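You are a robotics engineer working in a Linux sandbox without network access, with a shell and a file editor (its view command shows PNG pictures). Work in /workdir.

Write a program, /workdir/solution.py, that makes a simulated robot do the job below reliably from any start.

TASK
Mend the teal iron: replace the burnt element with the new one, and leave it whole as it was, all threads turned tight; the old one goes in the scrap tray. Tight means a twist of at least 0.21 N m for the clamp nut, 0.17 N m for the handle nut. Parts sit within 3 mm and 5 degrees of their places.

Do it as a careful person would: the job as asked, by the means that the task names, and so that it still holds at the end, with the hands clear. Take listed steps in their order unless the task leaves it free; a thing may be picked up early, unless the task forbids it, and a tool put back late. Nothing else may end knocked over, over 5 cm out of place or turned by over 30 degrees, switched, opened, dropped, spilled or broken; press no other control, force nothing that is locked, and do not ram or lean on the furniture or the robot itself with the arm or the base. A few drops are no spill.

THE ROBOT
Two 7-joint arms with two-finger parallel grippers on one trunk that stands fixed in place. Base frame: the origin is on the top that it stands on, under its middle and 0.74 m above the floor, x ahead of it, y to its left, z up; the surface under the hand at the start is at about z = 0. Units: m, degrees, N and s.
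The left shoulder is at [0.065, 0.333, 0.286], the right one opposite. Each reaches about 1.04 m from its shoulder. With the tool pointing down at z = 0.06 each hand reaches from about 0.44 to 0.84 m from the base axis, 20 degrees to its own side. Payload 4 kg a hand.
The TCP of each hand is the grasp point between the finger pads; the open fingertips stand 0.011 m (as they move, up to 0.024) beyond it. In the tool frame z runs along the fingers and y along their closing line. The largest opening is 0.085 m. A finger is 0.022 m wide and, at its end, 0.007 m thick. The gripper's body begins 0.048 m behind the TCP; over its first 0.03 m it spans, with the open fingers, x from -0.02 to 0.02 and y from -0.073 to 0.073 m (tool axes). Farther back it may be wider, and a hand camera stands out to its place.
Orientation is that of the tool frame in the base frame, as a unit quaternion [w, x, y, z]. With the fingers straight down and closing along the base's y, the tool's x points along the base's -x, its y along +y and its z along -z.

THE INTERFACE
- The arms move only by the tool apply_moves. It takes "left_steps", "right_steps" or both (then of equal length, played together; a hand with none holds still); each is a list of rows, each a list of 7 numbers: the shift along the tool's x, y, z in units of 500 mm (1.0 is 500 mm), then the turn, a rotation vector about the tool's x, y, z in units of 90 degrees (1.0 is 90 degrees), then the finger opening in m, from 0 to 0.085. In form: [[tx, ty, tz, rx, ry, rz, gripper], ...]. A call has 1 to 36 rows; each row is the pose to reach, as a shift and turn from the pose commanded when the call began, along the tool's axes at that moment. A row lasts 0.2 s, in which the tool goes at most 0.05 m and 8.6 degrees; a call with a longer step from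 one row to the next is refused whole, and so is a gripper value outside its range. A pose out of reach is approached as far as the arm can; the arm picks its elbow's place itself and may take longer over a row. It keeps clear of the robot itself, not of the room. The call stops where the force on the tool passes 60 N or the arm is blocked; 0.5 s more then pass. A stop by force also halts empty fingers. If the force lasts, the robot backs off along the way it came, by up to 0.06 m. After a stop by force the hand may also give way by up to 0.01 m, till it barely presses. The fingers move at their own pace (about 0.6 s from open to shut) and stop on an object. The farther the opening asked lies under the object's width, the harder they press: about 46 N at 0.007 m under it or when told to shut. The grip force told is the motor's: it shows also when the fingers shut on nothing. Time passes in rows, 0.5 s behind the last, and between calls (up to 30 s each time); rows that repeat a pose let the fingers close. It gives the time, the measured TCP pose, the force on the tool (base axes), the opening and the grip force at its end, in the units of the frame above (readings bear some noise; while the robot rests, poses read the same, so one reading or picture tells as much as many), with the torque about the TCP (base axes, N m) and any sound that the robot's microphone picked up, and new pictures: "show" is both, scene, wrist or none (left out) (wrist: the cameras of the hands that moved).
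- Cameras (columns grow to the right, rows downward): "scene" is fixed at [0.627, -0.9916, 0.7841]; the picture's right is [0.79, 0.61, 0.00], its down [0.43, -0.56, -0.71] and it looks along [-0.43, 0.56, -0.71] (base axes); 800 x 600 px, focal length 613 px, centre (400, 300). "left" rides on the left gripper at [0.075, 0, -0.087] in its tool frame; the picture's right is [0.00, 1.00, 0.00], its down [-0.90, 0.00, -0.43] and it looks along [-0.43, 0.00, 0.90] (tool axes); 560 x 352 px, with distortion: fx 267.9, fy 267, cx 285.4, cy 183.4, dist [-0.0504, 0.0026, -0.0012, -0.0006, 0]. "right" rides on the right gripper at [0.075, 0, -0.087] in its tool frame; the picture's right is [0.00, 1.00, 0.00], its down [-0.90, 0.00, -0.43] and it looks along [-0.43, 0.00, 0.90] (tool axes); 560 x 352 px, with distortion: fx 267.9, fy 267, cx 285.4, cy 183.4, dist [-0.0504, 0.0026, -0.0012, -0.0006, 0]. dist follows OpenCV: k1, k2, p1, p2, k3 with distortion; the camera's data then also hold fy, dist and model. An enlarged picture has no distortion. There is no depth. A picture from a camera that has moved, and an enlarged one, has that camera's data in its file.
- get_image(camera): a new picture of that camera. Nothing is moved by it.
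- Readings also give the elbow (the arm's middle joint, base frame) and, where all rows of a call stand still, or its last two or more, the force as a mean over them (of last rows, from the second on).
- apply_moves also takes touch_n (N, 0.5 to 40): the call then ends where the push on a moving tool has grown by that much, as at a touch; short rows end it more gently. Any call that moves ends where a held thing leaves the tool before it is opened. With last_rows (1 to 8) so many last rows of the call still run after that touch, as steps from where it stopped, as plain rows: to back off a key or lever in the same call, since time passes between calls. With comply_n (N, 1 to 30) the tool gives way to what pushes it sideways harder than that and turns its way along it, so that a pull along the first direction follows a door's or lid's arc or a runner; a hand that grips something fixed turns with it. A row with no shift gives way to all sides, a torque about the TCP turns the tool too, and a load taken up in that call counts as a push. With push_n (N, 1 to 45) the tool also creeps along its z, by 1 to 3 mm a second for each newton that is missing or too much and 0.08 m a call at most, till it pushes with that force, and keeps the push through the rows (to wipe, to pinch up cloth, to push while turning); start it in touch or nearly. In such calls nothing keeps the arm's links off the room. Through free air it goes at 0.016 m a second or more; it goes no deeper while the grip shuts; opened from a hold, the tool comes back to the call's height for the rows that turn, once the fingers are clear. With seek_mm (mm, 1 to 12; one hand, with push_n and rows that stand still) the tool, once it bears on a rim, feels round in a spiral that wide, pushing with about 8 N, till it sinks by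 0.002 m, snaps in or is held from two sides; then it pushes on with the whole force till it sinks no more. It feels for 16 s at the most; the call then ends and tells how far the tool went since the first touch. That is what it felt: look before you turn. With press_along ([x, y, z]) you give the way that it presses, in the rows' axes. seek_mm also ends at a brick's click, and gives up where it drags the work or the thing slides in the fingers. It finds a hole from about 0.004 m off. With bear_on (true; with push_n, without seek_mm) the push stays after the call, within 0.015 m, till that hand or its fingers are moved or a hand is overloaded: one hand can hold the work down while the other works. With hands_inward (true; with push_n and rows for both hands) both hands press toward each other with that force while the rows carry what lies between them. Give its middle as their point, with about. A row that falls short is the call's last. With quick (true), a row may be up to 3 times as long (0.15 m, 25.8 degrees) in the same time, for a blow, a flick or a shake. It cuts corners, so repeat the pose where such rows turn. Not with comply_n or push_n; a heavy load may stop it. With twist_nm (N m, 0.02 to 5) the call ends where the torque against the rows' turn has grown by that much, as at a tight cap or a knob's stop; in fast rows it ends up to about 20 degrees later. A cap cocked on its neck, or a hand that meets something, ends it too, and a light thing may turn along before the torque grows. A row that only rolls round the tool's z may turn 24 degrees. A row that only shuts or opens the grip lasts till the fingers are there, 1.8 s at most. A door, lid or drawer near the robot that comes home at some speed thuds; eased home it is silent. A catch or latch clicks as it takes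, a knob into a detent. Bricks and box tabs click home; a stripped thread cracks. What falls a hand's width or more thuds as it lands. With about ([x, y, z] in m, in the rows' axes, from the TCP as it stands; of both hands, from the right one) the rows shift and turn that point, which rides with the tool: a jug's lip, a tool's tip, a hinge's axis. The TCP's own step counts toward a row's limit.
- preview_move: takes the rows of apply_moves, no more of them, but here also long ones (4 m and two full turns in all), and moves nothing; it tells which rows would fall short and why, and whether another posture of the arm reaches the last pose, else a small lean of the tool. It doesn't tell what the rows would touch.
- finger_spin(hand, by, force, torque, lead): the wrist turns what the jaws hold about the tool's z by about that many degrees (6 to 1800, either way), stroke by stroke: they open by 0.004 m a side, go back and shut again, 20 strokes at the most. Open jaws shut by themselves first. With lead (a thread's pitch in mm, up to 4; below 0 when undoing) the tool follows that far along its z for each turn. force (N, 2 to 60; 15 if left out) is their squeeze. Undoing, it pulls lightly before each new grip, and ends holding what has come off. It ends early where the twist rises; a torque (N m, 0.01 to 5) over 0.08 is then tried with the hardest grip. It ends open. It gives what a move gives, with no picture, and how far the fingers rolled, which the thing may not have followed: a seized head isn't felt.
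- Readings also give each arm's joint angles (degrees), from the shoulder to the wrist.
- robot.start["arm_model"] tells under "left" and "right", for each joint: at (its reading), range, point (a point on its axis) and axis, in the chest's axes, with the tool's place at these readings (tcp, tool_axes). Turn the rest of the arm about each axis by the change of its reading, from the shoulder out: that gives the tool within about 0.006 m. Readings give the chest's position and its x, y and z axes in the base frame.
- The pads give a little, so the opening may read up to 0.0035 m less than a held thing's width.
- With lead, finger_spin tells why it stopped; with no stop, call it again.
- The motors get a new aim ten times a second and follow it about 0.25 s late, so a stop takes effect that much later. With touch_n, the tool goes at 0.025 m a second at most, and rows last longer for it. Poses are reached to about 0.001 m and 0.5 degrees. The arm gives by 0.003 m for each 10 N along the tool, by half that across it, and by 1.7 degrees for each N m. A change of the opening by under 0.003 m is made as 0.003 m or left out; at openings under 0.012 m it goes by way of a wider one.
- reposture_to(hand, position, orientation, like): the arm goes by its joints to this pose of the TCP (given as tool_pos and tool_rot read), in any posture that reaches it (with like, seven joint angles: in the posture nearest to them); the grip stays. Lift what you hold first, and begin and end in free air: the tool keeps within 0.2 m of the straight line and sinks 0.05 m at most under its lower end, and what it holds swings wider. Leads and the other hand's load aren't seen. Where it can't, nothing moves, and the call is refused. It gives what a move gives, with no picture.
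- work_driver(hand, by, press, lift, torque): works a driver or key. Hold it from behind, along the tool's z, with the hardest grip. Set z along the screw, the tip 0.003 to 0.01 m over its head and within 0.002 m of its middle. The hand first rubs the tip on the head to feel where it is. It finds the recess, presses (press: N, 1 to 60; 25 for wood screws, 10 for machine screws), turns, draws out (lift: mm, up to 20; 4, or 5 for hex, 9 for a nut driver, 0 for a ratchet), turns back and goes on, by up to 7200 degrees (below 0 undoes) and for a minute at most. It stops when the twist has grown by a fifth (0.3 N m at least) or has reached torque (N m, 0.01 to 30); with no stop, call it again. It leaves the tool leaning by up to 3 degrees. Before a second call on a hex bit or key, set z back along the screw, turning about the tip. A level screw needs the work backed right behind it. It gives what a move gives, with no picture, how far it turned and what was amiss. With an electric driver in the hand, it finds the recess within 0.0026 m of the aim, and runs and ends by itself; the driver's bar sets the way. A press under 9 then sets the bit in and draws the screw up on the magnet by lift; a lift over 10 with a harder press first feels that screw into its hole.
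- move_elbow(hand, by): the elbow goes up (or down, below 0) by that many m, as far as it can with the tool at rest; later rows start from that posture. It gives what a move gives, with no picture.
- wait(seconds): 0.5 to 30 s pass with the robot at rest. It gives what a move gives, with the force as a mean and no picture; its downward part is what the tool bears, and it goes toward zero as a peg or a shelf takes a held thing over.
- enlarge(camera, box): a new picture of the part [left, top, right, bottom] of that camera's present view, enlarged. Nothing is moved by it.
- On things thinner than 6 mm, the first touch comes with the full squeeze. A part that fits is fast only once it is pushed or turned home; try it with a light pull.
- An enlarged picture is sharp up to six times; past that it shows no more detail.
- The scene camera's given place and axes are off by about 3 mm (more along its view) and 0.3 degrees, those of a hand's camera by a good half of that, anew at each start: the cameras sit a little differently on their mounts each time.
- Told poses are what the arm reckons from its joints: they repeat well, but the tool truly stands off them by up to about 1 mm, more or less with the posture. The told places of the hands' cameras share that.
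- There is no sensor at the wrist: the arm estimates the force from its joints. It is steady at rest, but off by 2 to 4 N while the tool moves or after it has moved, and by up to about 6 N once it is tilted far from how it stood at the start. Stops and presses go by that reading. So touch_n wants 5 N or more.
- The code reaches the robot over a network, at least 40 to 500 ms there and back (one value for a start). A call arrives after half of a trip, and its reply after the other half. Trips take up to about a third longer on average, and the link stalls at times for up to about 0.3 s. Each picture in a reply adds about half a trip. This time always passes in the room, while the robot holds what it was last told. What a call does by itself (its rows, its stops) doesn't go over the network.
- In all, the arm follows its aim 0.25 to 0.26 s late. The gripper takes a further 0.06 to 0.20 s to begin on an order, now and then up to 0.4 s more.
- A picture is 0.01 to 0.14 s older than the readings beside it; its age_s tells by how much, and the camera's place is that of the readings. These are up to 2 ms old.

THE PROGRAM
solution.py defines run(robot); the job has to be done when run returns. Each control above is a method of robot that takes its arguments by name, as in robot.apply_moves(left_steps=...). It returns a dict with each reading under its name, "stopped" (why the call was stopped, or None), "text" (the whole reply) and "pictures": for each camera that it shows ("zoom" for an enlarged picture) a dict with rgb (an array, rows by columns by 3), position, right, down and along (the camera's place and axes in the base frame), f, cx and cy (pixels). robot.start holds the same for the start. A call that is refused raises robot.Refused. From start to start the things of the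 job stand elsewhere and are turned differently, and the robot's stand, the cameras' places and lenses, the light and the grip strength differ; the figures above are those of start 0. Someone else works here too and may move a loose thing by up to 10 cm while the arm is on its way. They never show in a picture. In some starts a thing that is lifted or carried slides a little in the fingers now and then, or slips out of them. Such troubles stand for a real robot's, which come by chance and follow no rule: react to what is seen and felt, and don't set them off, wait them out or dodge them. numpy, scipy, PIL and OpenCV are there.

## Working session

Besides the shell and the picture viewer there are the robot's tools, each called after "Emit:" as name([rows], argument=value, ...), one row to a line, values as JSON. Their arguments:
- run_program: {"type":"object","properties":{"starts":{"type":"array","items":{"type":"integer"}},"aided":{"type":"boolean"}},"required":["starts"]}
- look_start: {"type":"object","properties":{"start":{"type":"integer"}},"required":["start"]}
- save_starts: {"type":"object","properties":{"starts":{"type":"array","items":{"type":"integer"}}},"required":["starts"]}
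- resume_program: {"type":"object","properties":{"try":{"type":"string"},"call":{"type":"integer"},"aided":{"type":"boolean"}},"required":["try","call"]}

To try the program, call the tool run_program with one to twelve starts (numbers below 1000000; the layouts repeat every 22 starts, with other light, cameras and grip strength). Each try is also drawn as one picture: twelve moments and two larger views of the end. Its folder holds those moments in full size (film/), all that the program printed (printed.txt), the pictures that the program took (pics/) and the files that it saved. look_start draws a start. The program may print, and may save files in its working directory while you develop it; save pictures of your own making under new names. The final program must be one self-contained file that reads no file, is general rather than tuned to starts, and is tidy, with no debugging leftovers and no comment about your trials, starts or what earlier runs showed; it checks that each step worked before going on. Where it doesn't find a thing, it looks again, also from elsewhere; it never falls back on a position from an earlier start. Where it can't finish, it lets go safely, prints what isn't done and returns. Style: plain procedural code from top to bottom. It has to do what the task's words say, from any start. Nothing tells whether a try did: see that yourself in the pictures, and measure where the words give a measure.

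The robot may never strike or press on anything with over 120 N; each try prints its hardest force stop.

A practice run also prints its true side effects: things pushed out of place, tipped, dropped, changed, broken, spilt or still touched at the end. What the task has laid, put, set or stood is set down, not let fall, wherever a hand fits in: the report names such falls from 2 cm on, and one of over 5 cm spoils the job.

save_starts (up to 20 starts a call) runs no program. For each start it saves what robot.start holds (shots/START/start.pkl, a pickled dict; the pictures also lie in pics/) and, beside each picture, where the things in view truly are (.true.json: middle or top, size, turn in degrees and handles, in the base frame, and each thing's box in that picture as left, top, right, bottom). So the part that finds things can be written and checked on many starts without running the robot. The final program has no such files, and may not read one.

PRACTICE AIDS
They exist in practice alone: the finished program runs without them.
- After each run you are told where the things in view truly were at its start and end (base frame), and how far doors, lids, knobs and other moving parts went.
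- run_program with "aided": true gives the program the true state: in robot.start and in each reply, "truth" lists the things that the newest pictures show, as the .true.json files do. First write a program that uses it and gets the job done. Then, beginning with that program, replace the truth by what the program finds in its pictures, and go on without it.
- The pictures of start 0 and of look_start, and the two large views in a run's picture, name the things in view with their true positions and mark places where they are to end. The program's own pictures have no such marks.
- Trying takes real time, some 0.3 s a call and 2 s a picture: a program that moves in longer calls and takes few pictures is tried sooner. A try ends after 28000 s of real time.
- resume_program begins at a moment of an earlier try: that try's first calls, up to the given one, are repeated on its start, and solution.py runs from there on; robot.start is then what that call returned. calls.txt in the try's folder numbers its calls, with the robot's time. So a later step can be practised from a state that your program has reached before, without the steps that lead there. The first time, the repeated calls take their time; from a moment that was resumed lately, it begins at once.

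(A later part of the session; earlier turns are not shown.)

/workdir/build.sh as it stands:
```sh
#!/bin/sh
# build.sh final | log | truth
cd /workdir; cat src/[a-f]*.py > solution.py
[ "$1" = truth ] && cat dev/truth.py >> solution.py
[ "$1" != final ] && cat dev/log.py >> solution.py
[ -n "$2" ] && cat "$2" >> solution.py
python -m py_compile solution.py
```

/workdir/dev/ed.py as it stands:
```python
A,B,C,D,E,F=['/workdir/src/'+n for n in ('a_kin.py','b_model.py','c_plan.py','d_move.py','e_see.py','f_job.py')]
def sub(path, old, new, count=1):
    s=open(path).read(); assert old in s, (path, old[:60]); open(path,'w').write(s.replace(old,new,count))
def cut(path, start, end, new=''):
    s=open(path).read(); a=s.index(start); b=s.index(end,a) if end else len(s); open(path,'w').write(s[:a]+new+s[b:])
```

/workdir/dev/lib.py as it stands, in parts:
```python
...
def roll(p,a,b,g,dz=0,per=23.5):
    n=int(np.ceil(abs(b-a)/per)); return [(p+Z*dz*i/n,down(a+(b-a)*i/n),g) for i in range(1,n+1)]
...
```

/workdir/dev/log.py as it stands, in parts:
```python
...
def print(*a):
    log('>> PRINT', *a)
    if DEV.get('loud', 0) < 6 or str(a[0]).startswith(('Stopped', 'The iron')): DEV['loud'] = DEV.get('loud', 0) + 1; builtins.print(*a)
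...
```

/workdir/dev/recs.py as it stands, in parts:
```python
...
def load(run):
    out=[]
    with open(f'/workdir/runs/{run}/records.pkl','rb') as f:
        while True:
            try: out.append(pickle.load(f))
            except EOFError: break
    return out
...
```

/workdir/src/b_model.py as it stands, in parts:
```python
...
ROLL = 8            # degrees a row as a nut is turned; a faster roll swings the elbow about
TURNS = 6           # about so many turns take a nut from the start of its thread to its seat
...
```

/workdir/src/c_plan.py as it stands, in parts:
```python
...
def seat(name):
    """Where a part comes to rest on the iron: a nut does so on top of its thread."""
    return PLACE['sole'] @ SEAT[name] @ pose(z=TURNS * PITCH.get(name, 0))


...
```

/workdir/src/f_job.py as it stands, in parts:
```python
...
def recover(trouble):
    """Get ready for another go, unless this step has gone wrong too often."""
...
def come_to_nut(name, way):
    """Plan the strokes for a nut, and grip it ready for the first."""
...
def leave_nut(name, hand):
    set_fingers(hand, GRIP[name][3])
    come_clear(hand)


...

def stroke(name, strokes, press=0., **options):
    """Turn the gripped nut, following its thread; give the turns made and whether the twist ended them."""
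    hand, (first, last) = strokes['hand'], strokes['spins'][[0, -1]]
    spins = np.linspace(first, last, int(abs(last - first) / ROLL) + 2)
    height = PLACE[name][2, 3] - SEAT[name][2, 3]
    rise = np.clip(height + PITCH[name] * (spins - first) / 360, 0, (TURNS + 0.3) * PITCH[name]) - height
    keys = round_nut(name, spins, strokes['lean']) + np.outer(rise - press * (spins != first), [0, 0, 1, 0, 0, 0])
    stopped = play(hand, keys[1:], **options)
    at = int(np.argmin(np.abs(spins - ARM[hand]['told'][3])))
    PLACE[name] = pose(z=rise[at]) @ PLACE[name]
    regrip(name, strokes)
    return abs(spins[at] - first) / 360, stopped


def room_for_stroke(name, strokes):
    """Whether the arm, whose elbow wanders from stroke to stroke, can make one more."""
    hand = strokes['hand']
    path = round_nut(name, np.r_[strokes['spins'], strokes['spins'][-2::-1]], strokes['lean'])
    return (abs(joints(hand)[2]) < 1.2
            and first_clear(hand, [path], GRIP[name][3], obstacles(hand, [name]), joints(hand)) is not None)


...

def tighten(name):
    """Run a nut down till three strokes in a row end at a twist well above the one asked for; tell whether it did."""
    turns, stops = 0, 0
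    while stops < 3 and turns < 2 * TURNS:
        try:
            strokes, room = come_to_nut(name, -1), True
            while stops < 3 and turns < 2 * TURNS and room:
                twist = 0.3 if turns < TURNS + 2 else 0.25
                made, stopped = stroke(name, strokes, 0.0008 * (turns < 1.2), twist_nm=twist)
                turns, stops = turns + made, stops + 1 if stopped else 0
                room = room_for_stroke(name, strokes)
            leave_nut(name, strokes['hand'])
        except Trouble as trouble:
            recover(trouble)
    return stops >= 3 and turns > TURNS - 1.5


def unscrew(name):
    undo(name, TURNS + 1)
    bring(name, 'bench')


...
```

Emit:
resume_program(try="053_start142", call=843, aided=true)

```text
start 142: the program ran to its end; ended at 2445 s after 185 calls; force stops 0; side effects: none; picture: runs/055_start142/film.png
truly, at the start (base frame, m): new element middle [0.198, -0.267, 0.012], turned 83.0 degrees; iron hood middle [0.15, -0.538, 0.039], turned 90.0 degrees; iron handle middle [0.15, -0.542, 0.091], turned 90.0 degrees; heat knob middle [0.15, -0.542, 0.069], turned 90.0 degrees; handle nut middle [0.15, -0.599, 0.127], turned 90.0 degrees; handle nut middle [0.15, -0.485, 0.127], turned 90.0 degrees; scrap tray top [0.142, -0.782, 0.004], turned 82.0 degrees; scrap tray middle [0.142, -0.782, 0.011], turned 82.0 degrees; soleplate middle [0.15, -0.53, 0.07], turned 90.0 degrees; grip pillar middle [0.07, -0.93, 0.023], turned -90.0 degrees; leaflet middle [-0.168, -0.426, 0.133], turned 78.0 degrees; brass nut middle [0.14, -0.93, 0.007], turned -90.0 degrees; red reel middle [0.25, -0.045, 0.021], turned -90.0 degrees; cockerel latch middle [0.24, -0.94, 0.037], turned 90.0 degrees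; wooden grip middle [-0.015, -0.965, 0.012], turned 90.0 degrees; blue reel middle [0.25, -0.12, 0.021], turned -90.0 degrees
truly, at the end (base frame, m): iron hood middle [0.151, -0.537, 0.039], turned 89.0 degrees; iron handle middle [0.151, -0.541, 0.091], turned 89.0 degrees; heat knob middle [0.15, -0.541, 0.069], turned 88.0 degrees; handle nut middle [0.149, -0.598, 0.127], turned 69.0 degrees; handle nut middle [0.151, -0.484, 0.127], turned 65.0 degrees; burnt element middle [0.144, -0.781, 0.016], turned 172.0 degrees; scrap tray top [0.142, -0.782, 0.004], turned 82.0 degrees; soleplate middle [0.15, -0.529, 0.07], turned 89.0 degrees; scrap tray middle [0.142, -0.782, 0.011], turned 82.0 degrees; brass nut middle [0.14, -0.93, 0.007], turned -90.0 degrees; leaflet middle [-0.168, -0.426, 0.133], turned 78.0 degrees; grip pillar middle [0.07, -0.93, 0.023], turned -90.0 degrees; cockerel latch middle [0.24, -0.94, 0.037], turned 90.0 degrees; brass nut middle [0.14, -1.0, 0.007], turned -90.0 degrees; wooden grip middle [-0.015, -0.965, 0.012], turned 90.0 degrees; grip pillar middle [0.07, -1.0, 0.023], turned -90.0 degrees
undo 103:-0.29 108:-0.21 113:-0.18 118:-0.28 123:-0.32 128:-0.38 133:-0.23 138:-0.33 143:-0.37 148:-0.33 153:-0.32 158:-0.19 162:-0.34 167:-0.28
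do 163:-0.32 158:-0.23 153:-0.31 148:-0.34 143:-0.45 138:-0.40 132:-0.30 128:-0.23 122:-0.10 117:-0.12 112:-0.21 107:-0.40 102:-0.18
empty :-0.40 :-0.23 :-0.30 :-0.28 :-0.26 :-0.21 :-0.30 :-0.35 :-0.19 :-0.25 :-0.34 :-0.40 :-0.28 :-0.26 :-0.35 :-0.37
on 98:-0.20 94:-0.15 90:-0.17 86:-0.02 82:-0.14 78:0.06 75:0.18 72:0.18 72:0.05 72:-0.11 71:-0.12 71:-0.27 71:-0.16 71:0.14 70:-0.02 69:-0.15
undo 70:-0.50 70:-0.47 70:-0.71 71:-0.86 76:-0.78 81:-0.62 86:-0.61 91:-0.57 96:-0.47 101:-0.37 106:-0.41 111:-0.32 116:-0.41 121:-0.25 126:-0.28 131:-0.20
do 127:-0.11 122:-0.12 117:-0.22 112:-0.24 107:-0.32 102:-0.35 98:-0.15 94:-0.20 89:-0.10 86:0.09 82:-0.14 78:0.04 75:0.13 70:-0.14 70:0.05 70:0.00 70:-0.02 70:-0.14 70:-0.12 69:0.02
69
```

```bash
cd /workdir && cat > /tmp/k4.py <<'EOF'
import pickle,numpy as np,sys,glob,os,re
for p in sorted(glob.glob('/workdir/runs/0[3-5]*/records.pkl')):
    run=p.split('/')[3]
    if run[:3]<sys.argv[1]: continue
    recs=[]; f=open(p,'rb')
    try:
        while True:
            r=pickle.load(f); recs.append((r['n'],r['truth'] or []))
    except Exception: pass
    L=open(p.replace('records.pkl','log.txt')).read(); out=[]
    for m in re.finditer(r'\] tighten (\w+ nut)\n(.*?)\n   -> [\d.]+s (True|False)',L,re.S):
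        rows=re.findall(r"^(\d+) \[\d+\] (\w) apply(\d+) \{'twist_nm.*$",m[2],re.M); lines=re.findall(r"^.*twist_nm.*$",m[2],re.M)
        pat=''.join((re.search(r'row (\d+)',l)[1]+'!' if 'torque grew' in l else '.') for l in lines); n=int(rows[-1][0])
        name='clamp nut' if 'clamp' in m[1] else 'handle nut'; rel=None
        for k,T in recs:
            if k>n:
                c=[t for t in T if t['name']==name]; s=[t for t in T if t['name'] in('soleplate','iron hood','pressure plate')]
                if name=='handle nut': c=[t for t in c if t['centre'][2]>0.12]; c=sorted(c,key=lambda t:-t['centre'][1])[:1] if 'front' in m[1] else []
                if c and s: rel=(s[0]['yaw']-c[0]['yaw']+180)%360-180; break
        out.append(f"{m[1][:5]} {rows[-1][1]} {pat} {rel}")
    c0=[(t['yaw']) for k,T in recs for t in T if t['name']=='clamp nut'][:1]
    if out: print(run,c0,' | '.join(out))
EOF
python /tmp/k4.py 036
```

```text
036_start45 [135.0] clamp r ..................3!2!3! -112.0 | front r ...............6!3!2! 16.0 | rear  r ...............8!2!3! None
036_start47 [134.0] clamp r .................8!2!4! -106.0 | front r ...............8!3!2! 29.0 | rear  r ...............6!2!3! None
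037_start18 [90.0] clamp l ..........6!..... -35.0 | clamp l .7!............. 166.0 | clamp l ............... 45.0
037_start24 [91.0] clamp l ............... 46.0 | clamp l ............... 155.0 | clamp l ............... -133.0
037_start3 [134.0] clamp r ..................2!4!2! -106.0 | front r ...............8!3!2! 29.0 | rear  r ...............7!3!3! None
037_start44 [89.0] clamp r ....................9!.4!3!3! -57.0
037_start46 [89.0] clamp l ............... -83.0 | clamp l ............... -115.0 | clamp l ............... -133.0
038_start18 [90.0] clamp l ..................4!2!2! -109.0 | front l ...............12!4!2! 8.0 | rear  l ..7!.............4!3!3! None
038_start28 [90.0] clamp r .....................12!3!4! -17.0
038_start44 [89.0] clamp r .....................11!4!3! -19.0 | front r .........4!..12!...15!3!3! 27.0 | rear  r 6!...............4!4!2! None
038_start46 [89.0] clamp l .........................7!.6!4!3! -28.0 | front l .14!.............15!3!2! 21.0 | rear  r ................9!3!3! None
038_start5 [135.0] clamp r ..................3!3!3! -121.0 | front r ...............10!3!3! 20.0 | rear  r ...............13!3!3! None
039_start50 [90.0] clamp r ....................11!3!3! -156.0 | front r ...............10!3!2! -36.0 | rear  r ..............4!.11!3!3! None
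039_start56 [91.0] clamp l ...........................4!2!2! -78.0 | front l ...............12!3!2! -34.0 | rear  l ..................3!3!2! None
040_start56 [-174.0] clamp l ...........................5!2!2! -76.0
041_start48 [135.0] clamp r ..................3!3!2! -126.0 | front r ...............10!3!3! 30.0 | rear  r ...............11!3!3! None
041_start51 [135.0] clamp r ..................4!2!3! -127.0 | front r ...............9!3!2! 13.0 | rear  r ...............10!3!3! None
041_start52 [90.0] clamp l ..........................11!3!3! -32.0 | front l ...............11!3!2! 23.0 | rear  r ................9!2!2! None
041_start53 [91.0] clamp l .....................11!3!2! -36.0 | front l ...............11!3!2! 17.0 | rear  r ...............13!2!2! None
041_start54 [90.0] clamp r ........4!......3!........13!2!2! -93.0 | front r .......13!........5!2!2! 17.0 | rear  r ...............11!4!4! None
041_start57 [90.0] clamp r .12!6!6! -120.0 | clamp r ....12!..9!..........7!....3!4!3! 125.0 | front r .9!.13!.........18!7!.17!7!3! 81.0 | rear  r 9!...........13!.17!.15!3!3! None
041_start63 [91.0] clamp l ....................6!...11!..9!4!2! -27.0 | front l ...........5!....11!4!3! 27.0 | rear  l ...........4!.....5!.15!3!3! None
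041_start64 [91.0] clamp l ....10!...........7!..........11!2!3! -35.0 | front l ...12!....3!.......13!7!2! 12.0 | rear  l .....4!............16!2!3! None
042_start55 [135.0] clamp r 3!...8!..............8!4!2! -113.0 | front r 3!...6!8!...........14!3!2! 21.0 | rear  r ....5!...4!........4!6!3! None
042_start58 [135.0] clamp r ........9!.........10!4!5! -111.0 | front r ...........4!....4!5!3! 4.0
042_start59 [90.0] clamp r ....................9!3!3! -109.0 | front r ...............10!3!3! 26.0 | rear  r ...............12!2!2! None
042_start60 [90.0] clamp r ...12!.3!...4!.............8!3!3! -21.0 | front r ........8!.......3!3!3! 24.0 | rear  r ..........4!.....6!3!3! None
042_start61 [90.0] clamp r ............11!6!...........5!3!5! -101.0 | front r ...........11!....3!4!2! 32.0 | rear  r ..6!.......3!...13!..7!7!2! None
042_start62 [90.0] clamp l ...............16!..4!2!2! -113.0 | front l ...............11!3!2! 18.0 | rear  l ...............13!3!3! None
042_start65 [135.0] clamp r ..............3!...16!2!2! -114.0 | front r ...............4!9!3! 26.0 | rear  r .18!........8!.....7!3!4! None
042_start66 [90.0] clamp r ............8!..11!....5!..3!3!5! -71.0 | front r .17!...11!..........2!2!2! 17.0 | rear  r .........3!......10!3!2! None
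047_start67 [135.0] clamp r ..................4!9!2! -116.0 | front r ...............12!3!3! 21.0 | rear  r ...............9!3!6! None
047_start68 [89.0] clamp l .....................5!6!.....4!3!4! -28.0 | front l 15!......14!...10!.17!..11!5!3! 20.0 | rear  r ................14!3!3! None
047_start72 [90.0] clamp r ........................11!3!3! -116.0 | front r ...............12!5!2! 39.0 | rear  r ...............10!3!3! None
053_start134 [89.0] clamp l ...........................3!3!3! -29.0 | front l ...............13!3!3! 26.0 | rear  r ................5!2!3! None
053_start136 [135.0] clamp r ..................4!2!3! -99.0 | front r ...............10!3!3! 26.0 | rear  r ...............11!3!4! None
053_start142 [90.0] clamp r ..8!4!.8!.....5!.4!....5!.5!....4!.5!3!4! -112.0 | front r 3!..11!...11!.........6!4!3! 24.0 | rear  r ..11!............18!2!2! None
053_start145 [89.0] clamp r .....................10!3!2! -60.0 | front r ...............10!3!3! 26.0 | rear  r ...............12!3!3! None
053_start146 [135.0] clamp r ..................3!5!5! -117.0 | front r ...............12!2!2! 17.0 | rear  r ...............11!3!3! None
053_start152 [91.0] clamp l ........................10!..4!4!2! -25.0 | front l .7!....10!.........13!3!2! 17.0 | rear  l .......16!....16!.....5!2!2! None
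```

```bash
cd /workdir && cat > /tmp/k5.py <<'EOF'
import numpy as np,sys,glob,re
for p in sorted(glob.glob('/workdir/runs/0[3-5]*/log.txt')):
    run=p.split('/')[3]
    if run[:3]<sys.argv[1]: continue
    L=open(p).read(); out=[]
    for m in re.finditer(r'\] tighten (\w+ nut)\n(.*?)\n   -> [\d.]+s (True|False)',L,re.S):
        prev=None; S=[]
        for l in m[2].split('\n'):
            a=re.search(r'^\d+ \[\d+\] \w apply(\d+).* a\[([-\d.]+),',l)
            if not a: continue
            if 'twist_nm' in l: S.append(((prev-float(a[2])+20)%360-20,'torque grew' in l,int(a[1])))
            prev=float(a[2])
        t=np.cumsum([s[0] for s in S])/360
        out.append(f"{m[1][:5]} {t[-3]:.2f}+{(t[-1]-t[-3])*360:3.0f} len{max(s[0] for s in S):4.0f} f{sum(s[1] for s in S[:-3])}")
    if out: print(run,' | '.join(out))
EOF
python /tmp/k5.py 038
cat > solution.py <<'EOF'
import numpy as np
from scipy.spatial.transform import Rotation as R
def run(robot):
    s = robot.start
    hand = min(('left', 'right'), key=lambda h: s[h + '_tool_pos'][2])
    rot = R.from_quat(np.roll(s[hand + '_tool_rot'], -1))
    axis = rot.inv().apply([0, 0, 1])
    print('grip', s[hand + '_grasp_force'])
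    def nut():
        r = robot.get_image(camera=hand)
        c = sorted([(t['centre'][1], t.get('yaw')) for t in r.get('truth') or [] if t['name'] == 'handle nut'])
        return [int(k[1]) for k in c]
    def turn(by, opening, step=8):
        n = int(abs(by) / step) + 1
        return robot.apply_moves(**{hand + '_steps': [[0, 0, 0, *(axis * by * (k + 1) / n / 90), opening] for k in range(n)]})
    def fingers(w): return robot.apply_moves(**{hand + '_steps': [[0, 0, 0, 0, 0, 0, w]]})
    for by, step in [(30, 2), (60, 2), (60, 2), (60, 2), (100, 3), (100, 3), (100, 3), (140, 4), (140, 4), (140, 8), (140, 8), (140, 8), (140, 8), (140, 20), (140, 20)]:
        r = turn(-by, 0, step); print(by, step, nut(), r[hand + '_ft_torque'][2], r[hand + '_wrist_force'], [l for l in r['text'].split('\n') if 'heard' in l])
        fingers(0.038); turn(by, 0.038); fingers(0)
    fingers(0.038)
EOF
```

```text
038_start18 clamp 6.07+  5 len 120 f0 | front 6.06+ 24 len 140 f0 | rear  6.04+ 21 len 140 f1
038_start28 clamp 6.05+ 38 len 100 f0
038_start44 clamp 6.03+ 31 len 100 f0 | front 6.04+ 27 len 140 f2 | rear  6.01+ 27 len 140 f1
038_start46 clamp 6.03+ 35 len 100 f1 | front 6.03+ 15 len 141 f1 | rear  6.07+ 23 len 140 f0
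038_start5 clamp 6.04+ 28 len 120 f0 | front 6.03+ 19 len 140 f0 | rear  6.09+ 15 len 140 f0
039_start50 clamp 6.00+ 17 len 120 f0 | front 6.04+ 22 len 140 f0 | rear  6.11+ 16 len 141 f1
039_start56 clamp 6.07+  2 len  81 f0 | front 6.07+ 22 len 141 f0 | rear  6.03+ 21 len 121 f0
040_start56 clamp 6.09+  4 len  81 f0
041_start48 clamp 6.04+ 18 len 120 f0 | front 6.03+ 33 len 140 f0 | rear  6.05+ 21 len 140 f0
041_start51 clamp 6.04+ 10 len 120 f0 | front 6.03+ 13 len 141 f0 | rear  6.04+ 18 len 141 f0
041_start52 clamp 6.00+ 25 len  80 f0 | front 6.06+ 20 len 140 f0 | rear  6.06+  6 len 140 f0
041_start53 clamp 6.05+ 18 len 100 f0 | front 6.06+ 17 len 140 f0 | rear  6.10+  7 len 141 f0
041_start54 clamp 6.04+  7 len 120 f2 | front 6.17+  7 len 140 f1 | rear  6.05+ 42 len 140 f0
041_start57 clamp 0.52+ 68 len 100 f0 | clamp 6.03+ 23 len 100 f3 | front 5.95+ 44 len 140 f4 | rear  6.13+ 35 len 140 f3
041_start63 clamp 6.04+ 21 len  80 f2 | front 6.14+ 32 len 140 f1 | rear  6.11+ 27 len 120 f2
041_start64 clamp 6.06+ 15 len  80 f2 | front 5.92+ 54 len 140 f2 | rear  6.06+ 21 len 120 f1
042_start55 clamp 6.01+ 28 len 120 f2 | front 6.04+ 18 len 141 f3 | rear  6.01+ 48 len 140 f2
042_start58 clamp 6.04+ 50 len 121 f1 | front 5.97+ 43 len 141 f1
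042_start59 clamp 6.04+ 23 len 120 f0 | front 6.04+ 25 len 140 f0 | rear  6.08+ 10 len 140 f0
042_start60 clamp 6.04+ 31 len 100 f3 | front 6.01+ 15 len 140 f1 | rear  6.01+ 17 len 140 f1
042_start61 clamp 6.02+ 44 len 100 f2 | front 6.09+ 22 len 141 f1 | rear  6.01+ 52 len 141 f3
042_start62 clamp 6.06+  3 len 120 f1 | front 6.06+ 15 len 140 f0 | rear  6.11+ 14 len 140 f0
042_start65 clamp 6.03+  7 len 120 f1 | front 5.90+ 78 len 140 f0 | rear  6.09+ 34 len 140 f2
042_start66 clamp 6.02+ 43 len 100 f3 | front 6.00+  5 len 140 f2 | rear  6.05+ 17 len 140 f1
047_start67 clamp 6.06+ 57 len 120 f0 | front 6.08+ 12 len 140 f0 | rear  6.01+ 44 len 140 f0
047_start68 clamp 6.02+ 26 len  81 f2 | front 6.00+ 39 len 140 f4 | rear  6.05+ 17 len 140 f0
047_start72 clamp 6.03+ 21 len 100 f0 | front 6.07+ 25 len 141 f0 | rear  6.03+ 25 len 140 f0
053_start134 clamp 6.02+ 29 len  80 f0 | front 6.11+ 21 len 140 f0 | rear  6.03+ 22 len 140 f0
053_start136 clamp 6.08+ 10 len 120 f0 | front 6.04+ 25 len 140 f0 | rear  6.05+ 28 len 140 f0
053_start142 clamp 6.08+ 25 len 100 f8 | front 5.99+ 35 len 141 f3 | rear  6.04+  8 len 141 f1
053_start145 clamp 6.03+ 10 len 100 f0 | front 6.03+ 24 len 140 f0 | rear  6.09+ 21 len 141 f0
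053_start146 clamp 6.04+ 46 len 120 f0 | front 6.07+  4 len 141 f0 | rear  6.06+ 30 len 140 f0
053_start152 clamp 6.02+ 25 len  80 f1 | front 6.03+ 10 len 140 f2 | rear  6.07+  6 len 120 f2
```

Emit:
resume_program(try="053_start142", call=843, aided=true)

```text
start 142: the program ran to its end; ended at 2523 s after 76 calls; force stops 0; side effects: none; picture: runs/056_start142/film.png
truly, at the start (base frame, m): new element middle [0.198, -0.267, 0.012], turned 83.0 degrees; iron hood middle [0.15, -0.538, 0.039], turned 90.0 degrees; iron handle middle [0.15, -0.542, 0.091], turned 90.0 degrees; heat knob middle [0.15, -0.542, 0.069], turned 90.0 degrees; handle nut middle [0.15, -0.599, 0.127], turned 90.0 degrees; handle nut middle [0.15, -0.485, 0.127], turned 90.0 degrees; scrap tray top [0.142, -0.782, 0.004], turned 82.0 degrees; scrap tray middle [0.142, -0.782, 0.011], turned 82.0 degrees; soleplate middle [0.15, -0.53, 0.07], turned 90.0 degrees; grip pillar middle [0.07, -0.93, 0.023], turned -90.0 degrees; leaflet middle [-0.168, -0.426, 0.133], turned 78.0 degrees; brass nut middle [0.14, -0.93, 0.007], turned -90.0 degrees; red reel middle [0.25, -0.045, 0.021], turned -90.0 degrees; cockerel latch middle [0.24, -0.94, 0.037], turned 90.0 degrees; wooden grip middle [-0.015, -0.965, 0.012], turned 90.0 degrees; blue reel middle [0.25, -0.12, 0.021], turned -90.0 degrees
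truly, at the end (base frame, m): iron hood middle [0.153, -0.539, 0.039], turned 90.0 degrees; iron handle middle [0.152, -0.543, 0.091], turned 90.0 degrees; heat knob middle [0.151, -0.543, 0.069], turned 89.0 degrees; handle nut middle [0.151, -0.6, 0.127], turned 53.0 degrees; handle nut middle [0.151, -0.486, 0.127], turned 66.0 degrees; burnt element middle [0.144, -0.781, 0.016], turned 172.0 degrees; scrap tray top [0.142, -0.782, 0.004], turned 82.0 degrees; soleplate middle [0.151, -0.531, 0.07], turned 90.0 degrees; scrap tray middle [0.142, -0.782, 0.011], turned 82.0 degrees; leaflet middle [-0.168, -0.426, 0.133], turned 78.0 degrees; brass nut middle [0.14, -0.93, 0.007], turned -90.0 degrees; grip pillar middle [0.07, -0.93, 0.023], turned -90.0 degrees; cockerel latch middle [0.24, -0.94, 0.037], turned 90.0 degrees; wooden grip middle [-0.015, -0.965, 0.012], turned 90.0 degrees; brass nut middle [0.14, -1.0, 0.007], turned -90.0 degrees; reel pin middle [0.105, -0.185, 0.044], turned -90.0 degrees
grip 40.7
30 2 [79, 67] -0.01 [-1.7, 0.2, 0.8] []
60 2 [72, 67] -0.09 [-1.8, -0.2, 0.7] []
60 2 [70, 67] 0.02 [-1.0, 0.3, 0.1] []
60 2 [68, 66] -0.04 [-1.1, -0.3, 0.1] []
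100 3 [65, 65] 0.01 [0.0, -4.1, -0.5] []
100 3 [63, 65] -0.11 [0.8, -3.3, 0.3] []
100 3 [61, 65] -0.15 [-0.3, -4.5, -0.4] []
140 4 [59, 65] 0.1 [-5.5, -7.0, -0.4] []
140 4 [57, 65] 0.14 [-5.0, -7.6, 1.4] []
140 8 [55, 65] 0.1 [-4.6, -7.2, 0.1] []
140 8 [54, 65] -0.14 [-4.6, -7.8, 0.0] []
140 8 [54, 65] 0.02 [-4.1, -6.6, -0.3] []
140 8 [53, 65] -0.09 [-3.7, -6.9, 0.2] []
140 20 [52, 65] -0.09 [-2.6, -6.3, 0.0] []
140 20 [52, 65] -0.13 [-2.9, -8.1, -0.1] []
```

```bash
cd /workdir && python - <<'EOF'
exec(open('dev/ed.py').read())
sub(F,"def stroke(name, strokes, press=0., **options):","def stroke(name, strokes, press=0., roll=ROLL, **options):")
sub(F,"    spins = np.linspace(first, last, int(abs(last - first) / ROLL) + 2)\n","    spins = np.linspace(first, last, int(abs(last - first) / roll) + 2)\n")
cut(F,"def tighten(name):","def unscrew(name):",'''def running(turns, stops):
    """Whether to turn a nut on: not once it is felt tight well past its seat, is jammed, or has found no seat."""
    return stops < (3 if turns > TURNS + 0.3 else 8) and turns < 2 * TURNS


def tighten(name):
    """Run a nut down and turn it tight; tell whether the twist shows that it is.

    The twist reads only roughly, so near the seat each stroke that it ends is followed by a slow one that nothing
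    ends. On a tight nut the pads then slip, at about twice the twist asked for and before the thread would strip."""
    turns, stops = 0, 0
    while running(turns, stops):
        try:
            strokes, room = come_to_nut(name, -1), True
            while running(turns, stops) and room:
                twist = 0.3 if turns < TURNS + 2 else 0.25
                made, stopped = stroke(name, strokes, 0.0008 * (turns < 1.2), twist_nm=twist)
                turns, stops = turns + made, stops + 1 if stopped else 0
                if stopped and turns > TURNS - 0.5:
                    turns += stroke(name, dict(strokes, spins=strokes['spins'][0] - np.array([0, 40])), roll=3)[0]
                room = room_for_stroke(name, strokes)
            leave_nut(name, strokes['hand'])
        except Trouble as trouble:
            recover(trouble)
    return stops >= 3 and turns > TURNS


''')
EOF
./build.sh final; cp solution.py /tmp/final_v3.py; awk 'length>120' solution.py; sed -n '/^def stroke/,/^def room_for/p' solution.py; ./build.sh log
```

```text
def stroke(name, strokes, press=0., roll=ROLL, **options):
    """Turn the gripped nut, following its thread; give the turns made and whether the twist ended them."""
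    hand, (first, last) = strokes['hand'], strokes['spins'][[0, -1]]
    spins = np.linspace(first, last, int(abs(last - first) / roll) + 2)
    height = PLACE[name][2, 3] - SEAT[name][2, 3]
    rise = np.clip(height + PITCH[name] * (spins - first) / 360, 0, (TURNS + 0.3) * PITCH[name]) - height
    keys = round_nut(name, spins, strokes['lean']) + np.outer(rise - press * (spins != first), [0, 0, 1, 0, 0, 0])
    stopped = play(hand, keys[1:], **options)
    at = int(np.argmin(np.abs(spins - ARM[hand]['told'][3])))
    PLACE[name] = pose(z=rise[at]) @ PLACE[name]
    regrip(name, strokes)
    return abs(spins[at] - first) / 360, stopped


def room_for_stroke(name, strokes):
```

Emit:
run_program(starts=[142,139,133,140], aided=true)

```text
start 142: the program ran to its end; ended at 2477 s after 909 calls; force stops 0; side effects: none; picture: runs/057_start142/film.png
truly, at the start (base frame, m): new element middle [0.198, -0.267, 0.012], turned 83.0 degrees; iron hood middle [0.15, -0.538, 0.039], turned 90.0 degrees; iron handle middle [0.15, -0.542, 0.091], turned 90.0 degrees; heat knob middle [0.15, -0.542, 0.069], turned 90.0 degrees; handle nut middle [0.15, -0.599, 0.127], turned 90.0 degrees; handle nut middle [0.15, -0.485, 0.127], turned 90.0 degrees; scrap tray top [0.142, -0.782, 0.004], turned 82.0 degrees; scrap tray middle [0.142, -0.782, 0.011], turned 82.0 degrees; soleplate middle [0.15, -0.53, 0.07], turned 90.0 degrees; grip pillar middle [0.07, -0.93, 0.023], turned -90.0 degrees; leaflet middle [-0.168, -0.426, 0.133], turned 78.0 degrees; brass nut middle [0.14, -0.93, 0.007], turned -90.0 degrees; red reel middle [0.25, -0.045, 0.021], turned -90.0 degrees; cockerel latch middle [0.24, -0.94, 0.037], turned 90.0 degrees; wooden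 grip middle [-0.015, -0.965, 0.012], turned 90.0 degrees; blue reel middle [0.25, -0.12, 0.021], turned -90.0 degrees
truly, at the end (base frame, m): iron hood middle [0.15, -0.536, 0.039], turned 90.0 degrees; iron handle middle [0.151, -0.54, 0.091], turned 89.0 degrees; heat knob middle [0.15, -0.54, 0.069], turned 90.0 degrees; handle nut middle [0.149, -0.597, 0.127], turned 64.0 degrees; handle nut middle [0.15, -0.483, 0.127], turned 51.0 degrees; burnt element middle [0.144, -0.782, 0.016], turned 172.0 degrees; scrap tray top [0.142, -0.782, 0.004], turned 82.0 degrees
Trying again, as the fingers did not close on the front nut.
The iron is mended.

start 139: the program ran to its end; ended at 2255 s after 635 calls; force stops 0; side effects: none; picture: runs/057_start139/film.png
truly, at the start (base frame, m): new element middle [0.351, -0.056, 0.012], turned -35.0 degrees; iron hood middle [0.486, -0.275, 0.039], turned 135.0 degrees; iron handle middle [0.489, -0.278, 0.091], turned 135.0 degrees; heat knob middle [0.489, -0.278, 0.069], turned 135.0 degrees; handle nut middle [0.529, -0.318, 0.127], turned 135.0 degrees; handle nut middle [0.449, -0.238, 0.127], turned 135.0 degrees; scrap tray top [0.63, -0.419, 0.004], turned 129.0 degrees; leaflet middle [0.302, -0.513, 0.133], turned 146.0 degrees; grip pillar middle [0.706, -0.609, 0.023], turned -45.0 degrees; scrap tray middle [0.63, -0.419, 0.011], turned 129.0 degrees; wooden grip middle [0.671, -0.694, 0.012], turned 135.0 degrees; reel pin middle [0.205, -0.057, 0.044], turned -45.0 degrees; reel pin middle [0.169, -0.022, 0.044], turned -45.0 degrees; brass nut middle [0.756, -0.559, 0.007], turned -45.0 degrees; soleplate middle [0.481, -0.27, 0.07], turned 135.0 degrees; grip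 pillar middle [0.756, -0.658, 0.023], turned -45.0 degrees
truly, at the end (base frame, m): new element middle [0.485, -0.275, 0.028], turned 134.0 degrees; iron hood middle [0.485, -0.274, 0.039], turned 135.0 degrees; iron handle middle [0.487, -0.278, 0.091], turned 134.0 degrees; heat knob middle [0.487, -0.277, 0.069], turned 134.0 degrees; handle nut middle [0.527, -0.318, 0.127], turned 103.0 degrees; handle nut middle [0.447, -0.236, 0.127], turned 103.0 degrees; burnt element middle [0.631, -0.42, 0.016], turned 39.0 degrees; scrap tray top [0.63, -0.419, 0.004], turned 129.0 degrees
The iron is mended.

start 133: the program ran to its end; ended at 2293 s after 673 calls; force stops 0; side effects: none; picture: runs/057_start133/film.png
truly, at the start (base frame, m): new element middle [0.34, -0.053, 0.012], turned 162.0 degrees; iron hood middle [0.486, -0.275, 0.039], turned 135.0 degrees; iron handle middle [0.489, -0.277, 0.091], turned 135.0 degrees; heat knob middle [0.489, -0.277, 0.069], turned 135.0 degrees; handle nut middle [0.529, -0.318, 0.127], turned 135.0 degrees; handle nut middle [0.449, -0.237, 0.127], turned 135.0 degrees; scrap tray top [0.658, -0.466, 0.004], turned 159.0 degrees; leaflet middle [0.338, -0.555, 0.133], turned 121.0 degrees; soleplate middle [0.481, -0.269, 0.07], turned 135.0 degrees; scrap tray middle [0.658, -0.466, 0.011], turned 159.0 degrees; reel pin middle [0.205, -0.057, 0.044], turned -45.0 degrees; blue reel middle [0.261, 0.092, 0.021], turned -45.0 degrees; grip pillar middle [0.707, -0.608, 0.023], turned -45.0 degrees; yellow reel middle [0.208, 0.038, 0.021], turned -45.0 degrees
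truly, at the end (base frame, m): new element middle [0.488, -0.276, 0.028], turned 134.0 degrees; iron hood middle [0.488, -0.275, 0.039], turned 134.0 degrees; iron handle middle [0.489, -0.278, 0.091], turned 134.0 degrees; heat knob middle [0.489, -0.277, 0.069], turned 133.0 degrees; handle nut middle [0.529, -0.319, 0.127], turned 92.0 degrees; handle nut middle [0.45, -0.236, 0.127], turned 108.0 degrees; burnt element middle [0.657, -0.468, 0.016], turned -112.0 degrees; scrap tray top [0.658, -0.466, 0.004], turned 159.0 degrees
Trying again, as the fingers did not close on the hood.
The iron is mended.

start 140: the program ran to its end; ended at 2236 s after 748 calls; force stops 0; side effects: none; picture: runs/057_start140/film.png
truly, at the start (base frame, m): new element middle [0.317, -0.077, 0.012], turned 52.0 degrees; iron hood middle [0.2, -0.338, 0.039], turned 90.0 degrees; iron handle middle [0.2, -0.342, 0.091], turned 90.0 degrees; heat knob middle [0.2, -0.342, 0.069], turned 90.0 degrees; handle nut middle [0.2, -0.399, 0.127], turned 90.0 degrees; handle nut middle [0.2, -0.285, 0.127], turned 90.0 degrees; scrap tray top [0.153, -0.571, 0.004], turned 88.0 degrees; blue reel middle [0.3, 0.08, 0.021], turned -90.0 degrees; cockerel latch middle [0.29, -0.74, 0.037], turned 90.0 degrees; red reel middle [0.3, 0.155, 0.021], turned -90.0 degrees; soleplate middle [0.2, -0.331, 0.07], turned 90.0 degrees; yellow reel middle [0.225, 0.08, 0.021], turned -90.0 degrees; scrap tray middle [0.153, -0.571, 0.011], turned 88.0 degrees
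truly, at the end (base frame, m): new element middle [0.2, -0.34, 0.027], turned 89.0 degrees; iron hood middle [0.2, -0.339, 0.039], turned 89.0 degrees; iron handle middle [0.2, -0.343, 0.091], turned 89.0 degrees; heat knob middle [0.2, -0.342, 0.069], turned 88.0 degrees; handle nut middle [0.199, -0.399, 0.127], turned 63.0 degrees; handle nut middle [0.201, -0.285, 0.127], turned 68.0 degrees; burnt element middle [0.154, -0.571, 0.016], turned -1.0 degrees; scrap tray top [0.153, -0.571, 0.004], turned 88.0 degrees
The iron is mended.
```

```bash
cd /workdir; python /tmp/k4.py 057; python /tmp/k3.py | tail -4; for s in 142 139 133 140; do echo == $s; grep -h "heard" runs/057_start$s/log.txt | grep -o "heard: [a-z ,]*" | sort | uniq -c; grep -n "PRINT\|REFUSED" runs/057_start$s/log.txt | cut -c1-200; done; tail -18 runs/057_start133/log.txt | cut -c1-200
```

```text
057_start133 [135.0] clamp r ..................3!2!2! -110.0 | front r ...............10!3!3! 26.0 | rear  r ...............11!2!2! None
057_start139 [135.0] clamp r ..................3!2!10! -114.0 | front r ...............10!8!3! 32.0 | rear  r ...............12!4!2! None
057_start140 [91.0] clamp l .....................10!5!2! -58.0 | front l ...............13!3!3! 21.0 | rear  r ...............12!2!2! None
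057_start142 [90.0] clamp r ..4!5!9!....4!....11!.........9!5!2! -106.0 | front r ...............9!2!2! 38.0 | rear  r 9!.....4!9!...4!11!..17!..16!3!3! None
057_start133 spin  -170 lean    6 d    0 w 35.6>35.6 | spin  -140 lean   -0 d   -0 w 35.6>35.6
057_start139 spin  -170 lean    6 d    0 w 35.6>35.6 | spin  -170 lean   -0 d    0 w 35.6>35.6
057_start140 spin  -170 lean  -24 d   -1 w 35.7>35.7 | spin  -169 lean  -24 d    1 w 35.7>35.7
057_start142 spin   159 lean    6 d   -1 w 35.6>35.6 | spin   160 lean   -0 d    1 w 35.6>35.6
== 142
      1 heard: pop
      1 heard: snap
780:>> PRINT Trying again, as the fingers did not close on the front nut.
1074:>> PRINT The iron is mended.
== 139
      1 heard: pop
      1 heard: snap
764:>> PRINT The iron is mended.
== 133
      1 heard: pop
      1 heard: snap
537:>> PRINT Trying again, as the fingers did not close on the hood.
808:>> PRINT The iron is mended.
== 140
      1 heard: pop
      1 heard: snap
896:>> PRINT The iron is mended.
658 [2249] r apply18 {'twist_nm': 0.3} p[0.529, -0.3191, 0.1464] a[55.4, -0.2, 180.0] F[-1.0, -0.6, 1.4] T-0.08 w0.0248 q[-2, 32, -5, 96, 3, 53, 51] row 11 (right hand): the torque grew by the amount 
659 [2253] r apply13  p[0.5292, -0.3183, 0.1469] a[134.5, -0.0, 179.9] F[0.3, 0.1, 0.7] T0.07 w0.0248 q[-16, 34, -27, 95, 18, 55, 118]  
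660 [2257] r apply14  p[0.5293, -0.319, 0.1467] a[94.9, -0.3, 179.8] F[0.5, -1.3, 1.2] T0.43 w0.0248 q[-10, 32, -17, 96, 11, 53, 84]  
661 [2260] r apply9  p[0.5294, -0.3187, 0.1463] a[134.6, 0.0, 179.5] F[1.3, -0.1, 1.0] T0.03 w0.0244 q[-17, 34, -28, 95, 18, 54, 117]  
662 [2261] r apply18 {'twist_nm': 0.3} p[0.5296, -0.3188, 0.1462] a[133.0, 0.2, 179.7] F[0.7, 0.2, 1.1] T-0.17 w0.0248 q[-16, 34, -27, 95, 18, 54, 116] row 2 (right hand): the torque grew by the amoun
663 [2264] r apply4  p[0.5291, -0.3183, 0.1472] a[134.8, -0.1, 179.8] F[2.7, 0.8, 1.4] T-0.14 w0.0244 q[-17, 34, -28, 95, 18, 55, 117]  
664 [2267] r apply14  p[0.5294, -0.3188, 0.147] a[95.3, 0.0, 179.8] F[3.2, -0.1, 1.7] T0.45 w0.0248 q[-10, 32, -17, 96, 11, 54, 84]  
665 [2271] r apply9  p[0.5293, -0.3182, 0.1466] a[134.7, 0.1, 179.7] F[2.4, 2.6, 0.6] T0.0 w0.0244 q[-17, 34, -28, 95, 19, 55, 117]  
666 [2272] r apply18 {'twist_nm': 0.3} p[0.5293, -0.3183, 0.1466] a[134.5, -0.1, 179.5] F[1.2, 0.7, 1.3] T0.11 w0.0244 q[-17, 34, -28, 95, 19, 55, 117] row 2 (right hand): the torque grew by the amoun
667 [2274] r apply4  p[0.5298, -0.3187, 0.1466] a[134.6, 0.3, 179.9] F[2.0, 0.2, 1.6] T-0.03 w0.0244 q[-17, 34, -28, 95, 19, 55, 117]  
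668 [2278] r apply14  p[0.5294, -0.3186, 0.1466] a[94.8, 0.3, 179.8] F[3.3, 0.6, 0.0] T0.48 w0.0248 q[-10, 33, -18, 96, 12, 54, 83]  
669 [2282] r apply9  p[0.5297, -0.3185, 0.1466] a[134.5, 0.3, 180.0] F[2.5, -0.8, 1.7] T0.04 w0.0244 q[-17, 35, -28, 95, 19, 55, 116]  
670 [2283] r apply1  p[0.5283, -0.3196, 0.1464] a[134.5, 0.3, 180.0] F[-1.0, -2.6, 1.7] T0.24 w0.038 q[-17, 34, -28, 95, 19, 55, 116]  
671 [2284] r apply4  p[0.5283, -0.3194, 0.2069] a[134.5, 0.3, 179.9] F[-0.2, -1.6, 0.2] T0.06 w0.038 q[-18, 30, -30, 90, 17, 64, 119]  
   -> 2.0s True
672 [2286] l repos0 {'like': [-10.0, 0.0, 0.0, 55.0, 0.0, 100.0, 0.0]} p[0.4427, 0.3965, 0.6062] a[10.1, -24.9, 180.0] F[-1.2, -1.4, -1.4] T0.28 w0.0852 q[2, 0, 11, 55, 0, 100, 0]  
673 [2293] r repos0 {'like': [-20.0, 0.0, 0.0, 55.0, 0.0, 100.0, 0.0]} p[0.4249, -0.4612, 0.6067] a[-20.2, -25.0, 180.1] F[-1.3, -1.4, 1.4] T0.03 w0.038 q[-21, 0, -1, 55, 0, 100, 0]  
>> PRINT The iron is mended.
```

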